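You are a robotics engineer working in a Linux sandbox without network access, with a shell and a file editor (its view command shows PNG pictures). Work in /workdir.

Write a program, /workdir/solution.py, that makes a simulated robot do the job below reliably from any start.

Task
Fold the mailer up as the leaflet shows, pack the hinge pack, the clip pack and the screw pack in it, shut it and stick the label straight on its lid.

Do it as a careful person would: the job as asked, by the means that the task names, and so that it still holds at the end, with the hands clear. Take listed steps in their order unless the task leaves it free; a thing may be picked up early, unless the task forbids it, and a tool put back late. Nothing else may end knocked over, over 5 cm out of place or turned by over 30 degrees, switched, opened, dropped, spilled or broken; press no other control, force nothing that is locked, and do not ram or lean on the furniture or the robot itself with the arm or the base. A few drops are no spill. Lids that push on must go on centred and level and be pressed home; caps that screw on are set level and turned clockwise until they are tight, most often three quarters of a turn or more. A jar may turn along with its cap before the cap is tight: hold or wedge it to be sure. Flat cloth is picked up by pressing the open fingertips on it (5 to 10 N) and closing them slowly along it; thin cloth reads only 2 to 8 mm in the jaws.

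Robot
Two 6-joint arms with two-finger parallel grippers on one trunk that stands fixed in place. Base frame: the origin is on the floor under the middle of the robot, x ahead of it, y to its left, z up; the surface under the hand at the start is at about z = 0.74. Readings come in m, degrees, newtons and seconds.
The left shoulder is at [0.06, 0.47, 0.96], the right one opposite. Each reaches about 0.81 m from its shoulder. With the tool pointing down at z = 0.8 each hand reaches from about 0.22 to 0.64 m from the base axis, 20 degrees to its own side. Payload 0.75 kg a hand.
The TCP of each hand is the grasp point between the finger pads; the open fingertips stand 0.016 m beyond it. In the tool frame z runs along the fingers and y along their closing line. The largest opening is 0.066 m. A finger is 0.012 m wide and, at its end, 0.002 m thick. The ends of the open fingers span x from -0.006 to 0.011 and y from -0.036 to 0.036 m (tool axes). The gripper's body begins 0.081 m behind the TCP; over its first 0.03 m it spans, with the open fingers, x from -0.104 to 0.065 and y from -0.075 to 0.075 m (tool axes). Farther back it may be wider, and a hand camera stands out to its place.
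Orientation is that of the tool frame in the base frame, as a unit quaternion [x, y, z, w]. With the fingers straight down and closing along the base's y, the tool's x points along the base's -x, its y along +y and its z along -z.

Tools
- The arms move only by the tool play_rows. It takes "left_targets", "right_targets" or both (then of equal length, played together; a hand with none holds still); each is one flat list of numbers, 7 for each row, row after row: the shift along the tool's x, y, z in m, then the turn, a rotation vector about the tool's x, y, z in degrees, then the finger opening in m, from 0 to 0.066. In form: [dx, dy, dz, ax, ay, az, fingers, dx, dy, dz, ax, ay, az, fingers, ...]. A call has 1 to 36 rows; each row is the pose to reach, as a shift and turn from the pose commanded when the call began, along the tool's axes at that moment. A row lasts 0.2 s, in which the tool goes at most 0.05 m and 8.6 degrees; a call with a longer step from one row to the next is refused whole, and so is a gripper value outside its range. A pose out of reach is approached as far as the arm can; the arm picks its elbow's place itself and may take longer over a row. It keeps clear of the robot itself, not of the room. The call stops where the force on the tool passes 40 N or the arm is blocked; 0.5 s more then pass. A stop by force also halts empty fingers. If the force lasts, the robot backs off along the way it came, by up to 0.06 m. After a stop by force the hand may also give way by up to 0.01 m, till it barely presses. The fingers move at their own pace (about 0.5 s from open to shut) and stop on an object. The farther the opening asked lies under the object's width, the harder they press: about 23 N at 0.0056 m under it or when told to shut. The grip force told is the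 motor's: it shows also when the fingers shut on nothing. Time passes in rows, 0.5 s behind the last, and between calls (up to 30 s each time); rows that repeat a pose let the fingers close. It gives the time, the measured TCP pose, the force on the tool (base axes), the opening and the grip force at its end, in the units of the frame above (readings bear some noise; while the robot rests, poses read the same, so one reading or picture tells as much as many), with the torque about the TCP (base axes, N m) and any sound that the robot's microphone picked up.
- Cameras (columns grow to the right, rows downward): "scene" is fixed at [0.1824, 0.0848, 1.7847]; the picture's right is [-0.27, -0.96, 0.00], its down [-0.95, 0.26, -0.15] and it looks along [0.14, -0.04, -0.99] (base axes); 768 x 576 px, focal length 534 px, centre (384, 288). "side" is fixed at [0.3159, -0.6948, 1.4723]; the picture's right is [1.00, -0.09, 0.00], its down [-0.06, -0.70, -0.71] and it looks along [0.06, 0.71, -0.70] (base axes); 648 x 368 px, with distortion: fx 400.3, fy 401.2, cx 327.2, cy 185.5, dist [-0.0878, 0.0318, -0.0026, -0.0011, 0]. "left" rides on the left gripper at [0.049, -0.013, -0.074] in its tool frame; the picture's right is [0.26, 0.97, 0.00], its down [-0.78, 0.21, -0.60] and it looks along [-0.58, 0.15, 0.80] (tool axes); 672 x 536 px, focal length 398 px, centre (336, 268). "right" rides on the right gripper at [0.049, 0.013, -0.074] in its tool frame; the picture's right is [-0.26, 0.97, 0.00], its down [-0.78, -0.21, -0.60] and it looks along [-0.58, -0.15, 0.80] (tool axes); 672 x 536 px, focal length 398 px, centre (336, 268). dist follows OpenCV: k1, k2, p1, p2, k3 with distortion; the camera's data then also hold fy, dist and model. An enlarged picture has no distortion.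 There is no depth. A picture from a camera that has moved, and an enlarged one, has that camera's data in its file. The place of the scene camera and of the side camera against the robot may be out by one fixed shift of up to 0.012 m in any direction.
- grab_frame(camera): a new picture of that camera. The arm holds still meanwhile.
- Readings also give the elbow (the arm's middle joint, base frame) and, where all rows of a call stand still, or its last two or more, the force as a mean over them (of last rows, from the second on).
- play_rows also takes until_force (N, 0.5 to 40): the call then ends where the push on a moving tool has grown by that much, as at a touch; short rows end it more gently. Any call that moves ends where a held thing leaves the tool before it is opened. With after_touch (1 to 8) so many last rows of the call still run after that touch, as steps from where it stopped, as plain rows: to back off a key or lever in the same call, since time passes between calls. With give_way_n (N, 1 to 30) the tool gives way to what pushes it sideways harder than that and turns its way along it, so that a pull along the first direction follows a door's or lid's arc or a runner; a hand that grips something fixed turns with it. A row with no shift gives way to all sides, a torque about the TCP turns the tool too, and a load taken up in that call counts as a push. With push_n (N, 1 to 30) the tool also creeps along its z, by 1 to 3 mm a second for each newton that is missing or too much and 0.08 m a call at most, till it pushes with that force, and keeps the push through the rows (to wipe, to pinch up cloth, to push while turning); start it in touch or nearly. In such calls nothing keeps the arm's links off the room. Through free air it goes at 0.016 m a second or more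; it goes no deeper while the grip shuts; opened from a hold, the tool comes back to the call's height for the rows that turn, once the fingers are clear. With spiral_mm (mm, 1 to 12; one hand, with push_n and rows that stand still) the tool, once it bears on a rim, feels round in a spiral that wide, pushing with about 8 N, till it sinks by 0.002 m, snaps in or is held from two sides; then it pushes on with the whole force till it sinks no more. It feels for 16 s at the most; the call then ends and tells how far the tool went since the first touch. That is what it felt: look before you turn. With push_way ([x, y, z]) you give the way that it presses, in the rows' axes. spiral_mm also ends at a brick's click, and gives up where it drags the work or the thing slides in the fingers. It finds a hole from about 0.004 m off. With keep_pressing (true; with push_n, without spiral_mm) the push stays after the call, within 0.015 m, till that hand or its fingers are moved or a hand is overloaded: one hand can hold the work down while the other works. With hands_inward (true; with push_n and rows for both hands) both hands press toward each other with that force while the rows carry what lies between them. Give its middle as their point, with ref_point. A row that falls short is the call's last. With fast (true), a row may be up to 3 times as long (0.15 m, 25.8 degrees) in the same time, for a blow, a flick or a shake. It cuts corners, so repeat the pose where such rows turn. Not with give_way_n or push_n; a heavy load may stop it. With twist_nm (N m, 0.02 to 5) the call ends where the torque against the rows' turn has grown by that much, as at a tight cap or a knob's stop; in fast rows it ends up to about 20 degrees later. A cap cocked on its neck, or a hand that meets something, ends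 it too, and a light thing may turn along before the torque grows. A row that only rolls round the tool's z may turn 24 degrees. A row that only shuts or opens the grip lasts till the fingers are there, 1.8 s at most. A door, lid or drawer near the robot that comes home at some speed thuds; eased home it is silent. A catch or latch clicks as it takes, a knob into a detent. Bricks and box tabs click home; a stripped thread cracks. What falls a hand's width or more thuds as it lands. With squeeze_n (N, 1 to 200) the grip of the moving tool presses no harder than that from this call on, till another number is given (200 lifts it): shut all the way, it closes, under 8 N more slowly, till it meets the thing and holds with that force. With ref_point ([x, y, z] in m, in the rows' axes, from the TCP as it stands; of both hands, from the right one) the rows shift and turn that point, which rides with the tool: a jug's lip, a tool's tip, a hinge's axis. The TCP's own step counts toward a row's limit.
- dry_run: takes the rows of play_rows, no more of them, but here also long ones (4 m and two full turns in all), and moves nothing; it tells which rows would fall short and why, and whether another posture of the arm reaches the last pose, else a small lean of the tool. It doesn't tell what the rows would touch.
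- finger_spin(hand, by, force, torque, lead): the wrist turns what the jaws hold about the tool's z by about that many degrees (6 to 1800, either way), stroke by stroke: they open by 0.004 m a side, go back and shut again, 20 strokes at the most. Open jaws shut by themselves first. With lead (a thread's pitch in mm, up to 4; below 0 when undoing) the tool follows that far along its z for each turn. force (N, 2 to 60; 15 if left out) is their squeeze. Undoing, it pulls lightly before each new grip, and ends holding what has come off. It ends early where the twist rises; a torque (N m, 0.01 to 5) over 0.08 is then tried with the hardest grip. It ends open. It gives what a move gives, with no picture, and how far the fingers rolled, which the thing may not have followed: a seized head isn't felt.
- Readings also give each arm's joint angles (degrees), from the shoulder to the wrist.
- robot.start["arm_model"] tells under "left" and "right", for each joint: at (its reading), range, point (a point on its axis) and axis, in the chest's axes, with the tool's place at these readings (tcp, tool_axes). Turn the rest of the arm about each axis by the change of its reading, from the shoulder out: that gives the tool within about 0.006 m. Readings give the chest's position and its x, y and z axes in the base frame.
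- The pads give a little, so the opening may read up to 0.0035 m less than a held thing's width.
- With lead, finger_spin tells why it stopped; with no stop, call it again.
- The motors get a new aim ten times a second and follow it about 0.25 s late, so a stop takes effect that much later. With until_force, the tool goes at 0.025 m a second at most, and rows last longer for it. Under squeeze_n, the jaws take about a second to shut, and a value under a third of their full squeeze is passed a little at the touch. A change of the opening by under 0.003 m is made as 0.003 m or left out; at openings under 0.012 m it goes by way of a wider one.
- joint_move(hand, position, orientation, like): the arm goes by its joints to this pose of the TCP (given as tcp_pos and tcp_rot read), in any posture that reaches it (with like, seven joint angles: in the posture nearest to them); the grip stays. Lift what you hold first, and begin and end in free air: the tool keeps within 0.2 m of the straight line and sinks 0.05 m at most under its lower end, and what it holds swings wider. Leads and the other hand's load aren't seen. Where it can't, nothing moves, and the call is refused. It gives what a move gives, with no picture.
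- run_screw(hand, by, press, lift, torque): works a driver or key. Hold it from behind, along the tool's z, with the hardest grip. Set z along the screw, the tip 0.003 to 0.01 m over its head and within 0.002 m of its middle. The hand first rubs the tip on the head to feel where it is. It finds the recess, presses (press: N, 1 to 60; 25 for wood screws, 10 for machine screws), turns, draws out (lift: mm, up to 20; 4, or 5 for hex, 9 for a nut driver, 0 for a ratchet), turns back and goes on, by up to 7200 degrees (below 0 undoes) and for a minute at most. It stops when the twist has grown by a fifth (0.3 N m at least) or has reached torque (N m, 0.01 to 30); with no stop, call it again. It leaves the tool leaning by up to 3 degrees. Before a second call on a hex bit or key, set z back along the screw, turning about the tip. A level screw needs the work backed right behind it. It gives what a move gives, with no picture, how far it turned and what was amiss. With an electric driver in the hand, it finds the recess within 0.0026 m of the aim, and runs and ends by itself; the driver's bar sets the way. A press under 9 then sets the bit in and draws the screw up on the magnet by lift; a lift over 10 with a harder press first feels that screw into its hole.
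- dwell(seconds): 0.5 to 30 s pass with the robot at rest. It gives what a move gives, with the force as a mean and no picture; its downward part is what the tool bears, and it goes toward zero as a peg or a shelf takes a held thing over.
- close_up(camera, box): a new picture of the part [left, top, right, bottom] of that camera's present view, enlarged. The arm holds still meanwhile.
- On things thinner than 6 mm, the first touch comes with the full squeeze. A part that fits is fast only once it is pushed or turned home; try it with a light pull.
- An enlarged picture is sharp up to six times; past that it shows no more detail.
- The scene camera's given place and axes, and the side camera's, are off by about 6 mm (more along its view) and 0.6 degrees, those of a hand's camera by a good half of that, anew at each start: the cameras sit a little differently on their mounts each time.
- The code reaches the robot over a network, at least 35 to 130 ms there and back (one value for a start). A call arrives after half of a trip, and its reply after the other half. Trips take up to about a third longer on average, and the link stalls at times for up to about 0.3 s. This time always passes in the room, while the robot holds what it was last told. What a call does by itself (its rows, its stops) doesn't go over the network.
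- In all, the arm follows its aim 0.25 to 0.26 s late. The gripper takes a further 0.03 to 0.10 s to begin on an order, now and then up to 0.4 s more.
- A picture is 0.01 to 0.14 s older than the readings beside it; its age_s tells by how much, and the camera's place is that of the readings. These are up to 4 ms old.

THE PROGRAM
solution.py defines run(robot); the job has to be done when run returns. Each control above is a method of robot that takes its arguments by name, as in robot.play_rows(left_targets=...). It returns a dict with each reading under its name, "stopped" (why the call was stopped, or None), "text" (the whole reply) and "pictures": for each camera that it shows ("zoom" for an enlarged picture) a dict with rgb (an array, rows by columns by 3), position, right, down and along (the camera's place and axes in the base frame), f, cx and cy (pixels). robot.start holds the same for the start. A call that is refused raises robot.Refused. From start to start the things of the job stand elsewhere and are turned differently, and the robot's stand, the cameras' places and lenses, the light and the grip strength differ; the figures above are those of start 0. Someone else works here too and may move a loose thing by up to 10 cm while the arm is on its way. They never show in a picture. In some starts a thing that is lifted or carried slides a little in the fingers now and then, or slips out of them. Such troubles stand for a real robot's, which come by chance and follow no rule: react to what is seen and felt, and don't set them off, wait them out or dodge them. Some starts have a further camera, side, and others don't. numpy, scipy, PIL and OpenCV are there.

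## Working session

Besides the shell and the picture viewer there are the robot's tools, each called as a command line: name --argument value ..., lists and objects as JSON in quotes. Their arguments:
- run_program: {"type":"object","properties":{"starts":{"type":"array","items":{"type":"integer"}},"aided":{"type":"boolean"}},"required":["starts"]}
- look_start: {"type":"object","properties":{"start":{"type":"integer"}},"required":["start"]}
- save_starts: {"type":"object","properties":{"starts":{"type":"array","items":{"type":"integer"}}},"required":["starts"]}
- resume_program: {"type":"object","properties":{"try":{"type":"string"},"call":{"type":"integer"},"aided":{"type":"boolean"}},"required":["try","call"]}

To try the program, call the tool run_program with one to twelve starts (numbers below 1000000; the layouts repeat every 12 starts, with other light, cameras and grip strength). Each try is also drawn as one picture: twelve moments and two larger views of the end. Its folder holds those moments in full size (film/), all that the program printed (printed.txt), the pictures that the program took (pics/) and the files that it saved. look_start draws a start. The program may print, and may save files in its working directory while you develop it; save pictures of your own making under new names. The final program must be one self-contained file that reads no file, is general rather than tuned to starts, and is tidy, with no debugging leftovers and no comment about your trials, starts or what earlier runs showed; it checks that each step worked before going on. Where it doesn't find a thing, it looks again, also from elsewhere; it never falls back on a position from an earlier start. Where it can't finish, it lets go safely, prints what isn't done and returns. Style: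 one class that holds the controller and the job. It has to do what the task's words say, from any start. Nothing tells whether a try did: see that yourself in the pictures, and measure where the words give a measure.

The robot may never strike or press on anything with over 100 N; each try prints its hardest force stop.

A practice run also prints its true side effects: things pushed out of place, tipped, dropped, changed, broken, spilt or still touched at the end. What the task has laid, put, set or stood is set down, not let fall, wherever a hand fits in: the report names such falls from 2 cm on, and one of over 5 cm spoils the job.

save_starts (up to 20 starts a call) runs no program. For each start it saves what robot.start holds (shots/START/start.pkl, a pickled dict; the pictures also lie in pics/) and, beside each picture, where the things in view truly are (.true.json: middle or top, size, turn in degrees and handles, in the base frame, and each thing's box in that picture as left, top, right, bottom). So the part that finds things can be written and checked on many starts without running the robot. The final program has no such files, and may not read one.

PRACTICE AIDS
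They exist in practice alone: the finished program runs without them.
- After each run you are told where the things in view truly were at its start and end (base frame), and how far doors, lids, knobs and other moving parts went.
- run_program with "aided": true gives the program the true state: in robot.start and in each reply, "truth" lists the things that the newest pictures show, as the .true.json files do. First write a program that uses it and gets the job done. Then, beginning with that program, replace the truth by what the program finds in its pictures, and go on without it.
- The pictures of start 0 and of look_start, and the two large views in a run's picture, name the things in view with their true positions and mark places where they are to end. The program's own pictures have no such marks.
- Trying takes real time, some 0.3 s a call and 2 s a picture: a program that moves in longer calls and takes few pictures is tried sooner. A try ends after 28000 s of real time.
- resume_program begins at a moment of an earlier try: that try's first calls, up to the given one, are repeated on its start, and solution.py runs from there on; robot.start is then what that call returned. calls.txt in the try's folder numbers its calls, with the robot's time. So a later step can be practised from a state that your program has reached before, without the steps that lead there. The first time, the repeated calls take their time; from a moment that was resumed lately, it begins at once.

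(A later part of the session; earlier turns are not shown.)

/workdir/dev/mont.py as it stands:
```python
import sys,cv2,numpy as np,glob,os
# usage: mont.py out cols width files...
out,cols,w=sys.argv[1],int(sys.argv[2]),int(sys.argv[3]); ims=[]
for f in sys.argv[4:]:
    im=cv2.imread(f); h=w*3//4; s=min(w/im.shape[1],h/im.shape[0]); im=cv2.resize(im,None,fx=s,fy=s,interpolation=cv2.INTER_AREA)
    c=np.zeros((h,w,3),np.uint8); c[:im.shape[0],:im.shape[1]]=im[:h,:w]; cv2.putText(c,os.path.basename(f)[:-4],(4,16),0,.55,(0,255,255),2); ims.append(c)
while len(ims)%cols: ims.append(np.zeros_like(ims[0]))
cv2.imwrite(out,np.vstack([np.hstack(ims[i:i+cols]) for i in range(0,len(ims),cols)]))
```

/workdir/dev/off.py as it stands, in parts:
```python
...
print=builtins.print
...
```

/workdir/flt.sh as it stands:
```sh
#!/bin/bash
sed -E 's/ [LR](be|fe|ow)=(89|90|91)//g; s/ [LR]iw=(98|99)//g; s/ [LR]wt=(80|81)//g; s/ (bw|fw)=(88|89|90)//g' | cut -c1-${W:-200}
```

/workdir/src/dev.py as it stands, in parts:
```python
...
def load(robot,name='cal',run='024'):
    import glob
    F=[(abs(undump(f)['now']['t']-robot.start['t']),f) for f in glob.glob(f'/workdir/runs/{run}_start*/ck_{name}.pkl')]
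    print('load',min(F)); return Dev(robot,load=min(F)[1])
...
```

View /workdir/tmp/a.png

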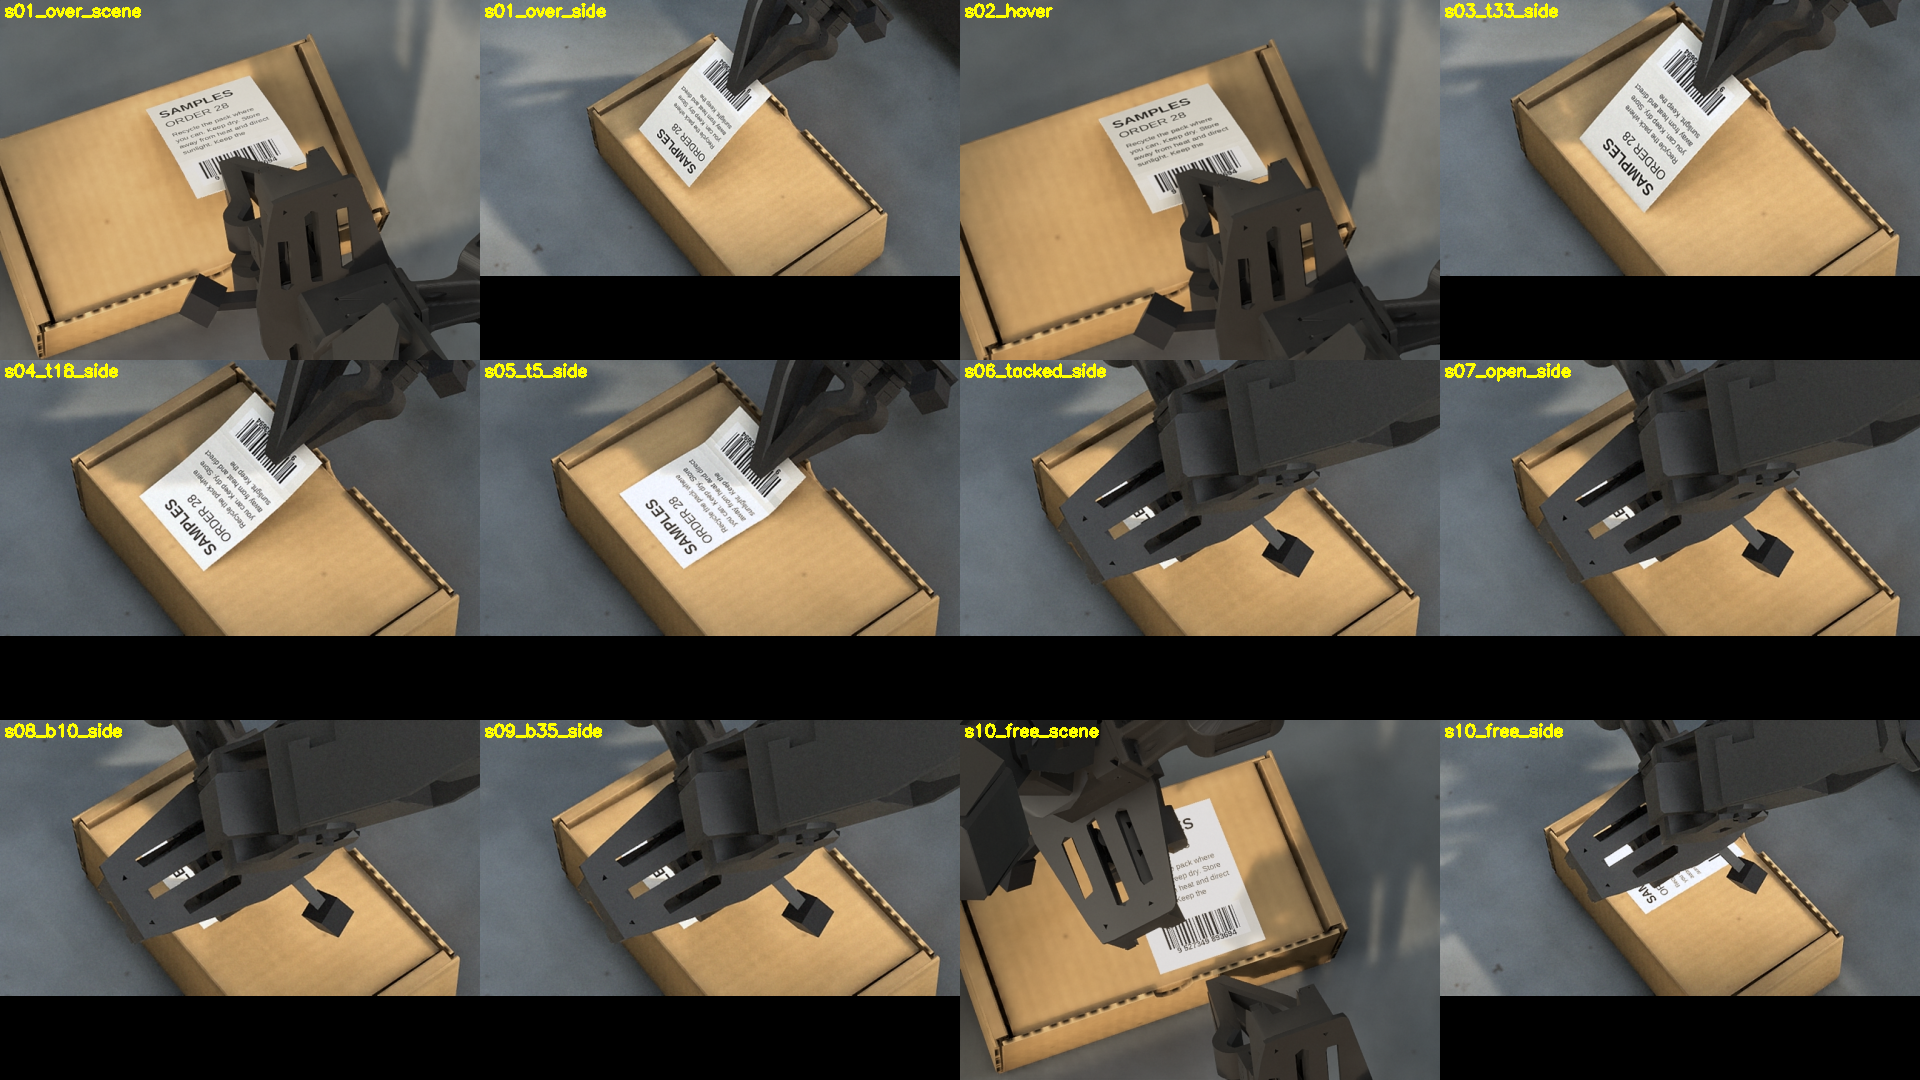

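```bash
cd /workdir; grep -h -i "heard" runs/0[5-8]*/log.txt | cut -c1-150; for r in 061 064; do echo == $r; cat runs/${r}_start4/log.txt | ./flt.sh | cut -c1-220 | grep -v '^   [0-9]' | tail -42; done; cat dev/e25.py dev/e27.py dev/e28.py
```

```text
TEXT 363 539.7 heard: click, click
TEXT 465 687.2 heard: click, click
== 061
load (0.0, '/workdir/runs/059_start4/ck_raised.pkl')
  ##  box [-2.  3.  1.] -1 tilt 0  Lbe=94 Liw=38 Lwt=94 Rbe=-12 Rfe=-27
  ##  box [-2.  3.  1.] -1 tilt 0  Liw=58 Lwt=97 Rbe=-12 Rfe=-27
  ##  box [-2.  3.  1.] -1 tilt 0  Liw=62 Lwt=98 Rbe=-12 Rfe=-27
  ##  box [-2.  3.  1.] -1 tilt 0  Liw=60 Lwt=97 Rbe=-12 Rfe=-27
  ##  box [-2.  3.  2.] -1 tilt 0  Liw=78 Lwt=87 Rbe=-12 Rfe=-27
  ##  box [-2.  3.  2.] -1 tilt 0  Liw=92 Lwt=77 Rbe=-12 Rfe=-27
  ##  box [-2.  3.  2.] -1 tilt 0  Liw=105 Lwt=70 Rbe=-12 Rfe=-27
STOP 339 stopped in row 2 (left hand): the held thing left the tool; the commanded pose is now the measured one
  ##  box [-2.  4.  3.] -1 tilt 1  Liw=110 Lwt=70 Rbe=-12 Rfe=-27 Row=1
  ##  box [-1.  4.  4.] -1 tilt 2  Liw=111 Lwt=69 Rbe=-12 Rfe=-27 Row=2
  ##  box [-1.  4.  4.] -1 tilt 2  Liw=111 Lwt=69 Rbe=-12 Rfe=-27 Row=2
  ##  box [-1.  4.  3.] -1 tilt 1  Liw=110 Lwt=70 Rbe=-12 Rfe=-27 Row=1
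  ##  box [-1.  3.  1.] -1 tilt 0  Liw=108 Lwt=72 Rbe=-12 Rfe=-27 Row=1
  ##  box [-1.  3.  1.] -1 tilt 0  Liw=107 Lwt=73 Rbe=-12 Rfe=-27 Row=1
  ## let go box [-1.  3.  1.] -1 tilt 0  Liw=103 Llidwing=10 Lwt=76 Rbe=-12 Rfe=-27 Row=1
  ##  box [-1.  3.  1.] -1 tilt 0  Liw=103 Llidwing=10 Lwt=76 Rbe=-12 Rfe=-27 Row=1
  ##  box [-1.  3.  1.] -1 tilt 0  Liw=101 Llidwing=10 Lwt=78 Rbe=-12 Rfe=-27 Row=1
TEXT 363 539.7 heard: click, click
  ##  box [-1.  3.  1.] -1 tilt 0  Llidwing=10 Rbe=-12 Rfe=-27 Row=1
  ##  box [-1.  3.  1.] -1 tilt 0  Llidwing=10 Rbe=-12 Rfe=-27 Row=1
  ##  box [-1.  3.  1.] -1 tilt 0  Llidwing=10 Rbe=-12 Rfe=-27 Row=1
  ##  box [-1.  3.  1.] -1 tilt 0  Llidwing=10 Rbe=-12 Rfe=-27 Row=1
  ##  box [-1.  3.  1.] -1 tilt 0  Llidwing=10 Rbe=-12 Rfe=-27 Row=1
  ## look box [-5.  3.  1.] 1 tilt 0  Llidwing=10 Rbe=-12 Rfe=-27 Row=1
     fit 0.978 [383.2 -18. ] -91.6 front=90 back=87 frontEL=89(90) frontER=-20(-27) backEL=89 backER=-20(-12) wingL=13(10) outerL=90 topL=90(80) innerL=90
== checkpoint left call 378 t=553.1
== 064
load (0.10000000000002274, '/workdir/runs/062_start4/ck_raised.pkl')
  ##  box [-9.  2.  2.] 1 tilt 0  Llidwing=10 Riw=6 Row=66 Rwt=59
  ##  box [-9.  2.  1.] 1 tilt 0  Riw=6 Row=84 Rwt=65
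  ##  box [-9.  2.  1.] 1 tilt 0  Riw=8 Rwt=71
  ##  box [-9.  2.  1.] 1 tilt 0  Riw=9
  ##  box [-9.  2.  1.] 1 tilt 0  Riw=11 Rwt=93
  ##  box [-9.  2.  1.] 1 tilt 0  Riw=17 Rwt=99
  ##  box [-9.  2.  1.] 1 tilt 0  Riw=41 Rwt=100
  ##  box [-9.  2.  1.] 1 tilt 0  Riw=58 Rwt=99
  ##  box [-9.  2.  1.] 1 tilt 0  Riw=58 Rwt=99
  ##  box [-9.  2.  3.] 1 tilt 1  Riw=74 Rwt=90
  ##  box [-8.  3.  3.] 1 tilt 1  Riw=90 Rwt=79
  ##  box [-8.  3.  2.] 1 tilt 1  Riw=101 Rwt=72
  ##  box [-8.  3.  2.] 1 tilt 0  Riw=109 Rwt=69
  ##  box [-8.  3.  2.] 1 tilt 0  Riw=107 Rwt=74
TEXT 465 687.2 heard: click, click
  ##  box [-8.  3.  1.] 1 tilt 0  Riw=100
  ##  box [-8.  3.  2.] 1 tilt 0  Llidwing=10
  ##  box [-8.  3.  1.] 1 tilt 0 
  ## look box [-5.  2.  1.] 0 tilt 0  Llidwing=10
     fit 0.98 [378.2  42.4] -91.5 front=91 back=89 frontEL=89(90) frontER=90 backEL=89(90) backER=90 wingL=13(10) outerL=90(90) outerR=90 topL=90(81) topR=90(80) innerL=90(98) innerR=90
== checkpoint right call 477 t=701.5
def main(robot):
    j=load(robot,'left','061'); s=j
    j.folds.update({(n,1):-20 for n in EARS})
    j.bring(380,40); j.look(); j.check('moved')
    j.hold_end('left'); j.ang('held')
    for n in EARS: j.fold_ear('right',n,149); j.ang(n)
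    j.check('ears')
    j.raise_side('right'); j.ang('rest'); j.check('raised')
    j.roll_side('right'); j.ang('rolled'); j.lock_side('right')
    j.release('left',up=80)
    j.look(); j.check('right')
def main(robot):
    j=load(robot,'right','064'); s=self=j; h='left'
    v=j.scene_view(A([430,300,j.table]),720); j.keep('packs',v)
    j.ang()
    P={n:j.find_pack(v,n) for n in PACKS}
    for n,p in P.items(): print(n,p,p[0][:2]-1000*A(j.T[n]['centre'][:2]),wrap(p[1]-j.T[n]['yaw'],180))
    for n in PACKS:
        j.trace=1
        size=j.take_pack(h,n,*P[n][:2]); j.snap('took',cams=('left',))
        j.put_pack(h,n,size); j.trace=0; j.snap('put',cams=('left',))
        t=j.T[n]; print('   -->',n,j.local(1000*A(t['centre'])),t['yaw']-j.yaw,t['tilt'])
    v=j.look()
    for n in PACKS:
        p=j.find_pack(v,n); t=j.T[n]; print(n,j.local(p[0]),p[1]-j.yaw,p[2],j.cost,'true',j.local(1000*A(t['centre'])),t['yaw']-j.yaw)
    j.check('packed')
def main(robot):
    j=load(robot,'tuck','069'); s=self=j
    j.trace=1; j.crease_wing('left',160); j.trace=0; j.look(); j.check('wingL')
    j.trace=1; j.crease_wing('right',160); j.trace=0; j.look(); j.check('wingR')
```

```bash
cd /workdir; python3 - <<'E'
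import json,glob
for k in range(12):
    t=json.load(open(glob.glob(f'/workdir/shots/{k}/pics/*scene.true.json')[0]))
    t=t if isinstance(t,list) else t.get('things',t)
    print(k,[(o['name'][:5],int(o['centre'][0]*1000),int(o['centre'][1]*1000),int(o['yaw'])) for o in t if 'pack' in o['name'] or o['name']=='mailer'], [o['name'] for o in t if not any(w in o['name'] for w in ('pack','mailer','label'))])
E
python3 dev/mont.py tmp/a.png 4 500 $(for k in 0 1 2 3 4 5 6 7 8 9 10 11; do ls shots/$k/pics/*scene.png; done); cat dev/off.py dev/vfit.py
```

```text
0 [('maile', 317, 55, -78), ('hinge', 272, 342, -142), ('clip ', 572, 273, -105), ('screw', 392, 307, 17)] []
1 [('maile', 378, -66, -108), ('hinge', 285, 295, 98), ('clip ', 409, 444, 17), ('screw', 445, 286, 161)] []
2 [('maile', 362, 25, -60), ('hinge', 578, 421, 56), ('clip ', 495, 289, 142), ('screw', 389, 270, 108)] []
3 [('maile', 374, 8, -57), ('hinge', 638, 410, 112), ('clip ', 365, 407, 64), ('screw', 530, 456, 45)] []
4 [('maile', 445, 52, 132), ('hinge', 326, 297, 48), ('clip ', 466, 257, -32), ('screw', 520, 369, -151)] []
5 [('maile', 425, -42, 75), ('hinge', 348, 477, 92), ('clip ', 490, 266, -87), ('screw', 505, 356, -62)] []
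6 [('maile', 508, 98, 86), ('hinge', 343, 304, 1), ('clip ', 611, 440, -79), ('screw', 447, 422, -105)] []
7 [('maile', 354, -72, -92), ('hinge', 525, 358, 7), ('clip ', 441, 270, 37), ('screw', 287, 274, -92)] []
8 [('maile', 362, 45, -106), ('hinge', 403, 446, 23), ('clip ', 505, 281, -174), ('screw', 555, 214, 92)] []
9 [('maile', 315, -93, -113), ('hinge', 574, 249, 100), ('clip ', 352, 274, 154), ('screw', 239, 280, -44)] []
10 [('maile', 409, -110, 58), ('hinge', 450, 251, -151), ('clip ', 342, 339, -58), ('screw', 627, 353, -71)] []
11 [('maile', 342, 10, -81), ('hinge', 405, 233, 148), ('clip ', 309, 279, -5), ('screw', 574, 427, 124)] []
# offline helper: exec the sources
import glob,sys,os,builtins
src=''.join(open(f).read() for f in sorted(glob.glob('/workdir/src/[a-y]_*.py')))+open('/workdir/src/dev.py').read()
exec(compile(src,'solution','exec'),globals())
print=builtins.print
class NoRobot:
    def __init__(s,n): s.start=pickle.load(open(f'/workdir/shots/{n%12}/start.pkl','rb'))
# usage: vfit.py glob  -- refit gallery pictures
exec(open('/workdir/dev/geo.py').read())
import glob,time
def overlay(j,v,crop=True):
    st={**j.folds,'x':j.origin[0],'y':j.origin[1],'yaw':j.yaw}; im=j.sketch(v,st); o=v.rgb[:,:,::-1].copy()
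    e=cv2.morphologyEx((im>0).astype(np.uint8),cv2.MORPH_GRADIENT,np.ones((2,2),np.uint8))>0
    o[e]=(o[e]*.3+A([0,180,0])).astype(np.uint8); o[im==2]=(o[im==2]*.6+A([100,0,100])).astype(np.uint8); return o
if __name__=='__main__':
  ims=[]
  for f in [f for g in sys.argv[1:] for f in sorted(glob.glob('/workdir/runs/'+g))]:
    d=undump(f); J.origin,J.yaw,J.folds,J.table=d['origin'],d['yaw'],dict(d['folds']),d['table']; t=time.time()
    q=J.fit(d['view'],d.get('doubt',('back',)))
    m=d['T']['mailer']
    print(f[14:],f'{time.time()-t:.1f}s q={q:.3f}',(J.origin-1000*A(m['centre']))[:2].round(1),round(J.yaw-m['yaw'],1),' '.join(f"{nm(k)}={a:.0f}({d['true'].get(k,np.nan):.0f})" for k,a in J.folds.items() if abs(a)>.9 or abs(d['true'].get(k,0))>1.5))
    ims.append(cv2.resize(overlay(J,d['view']),(640,480),interpolation=cv2.INTER_AREA))
  sheet(ims[-4:],2)
```

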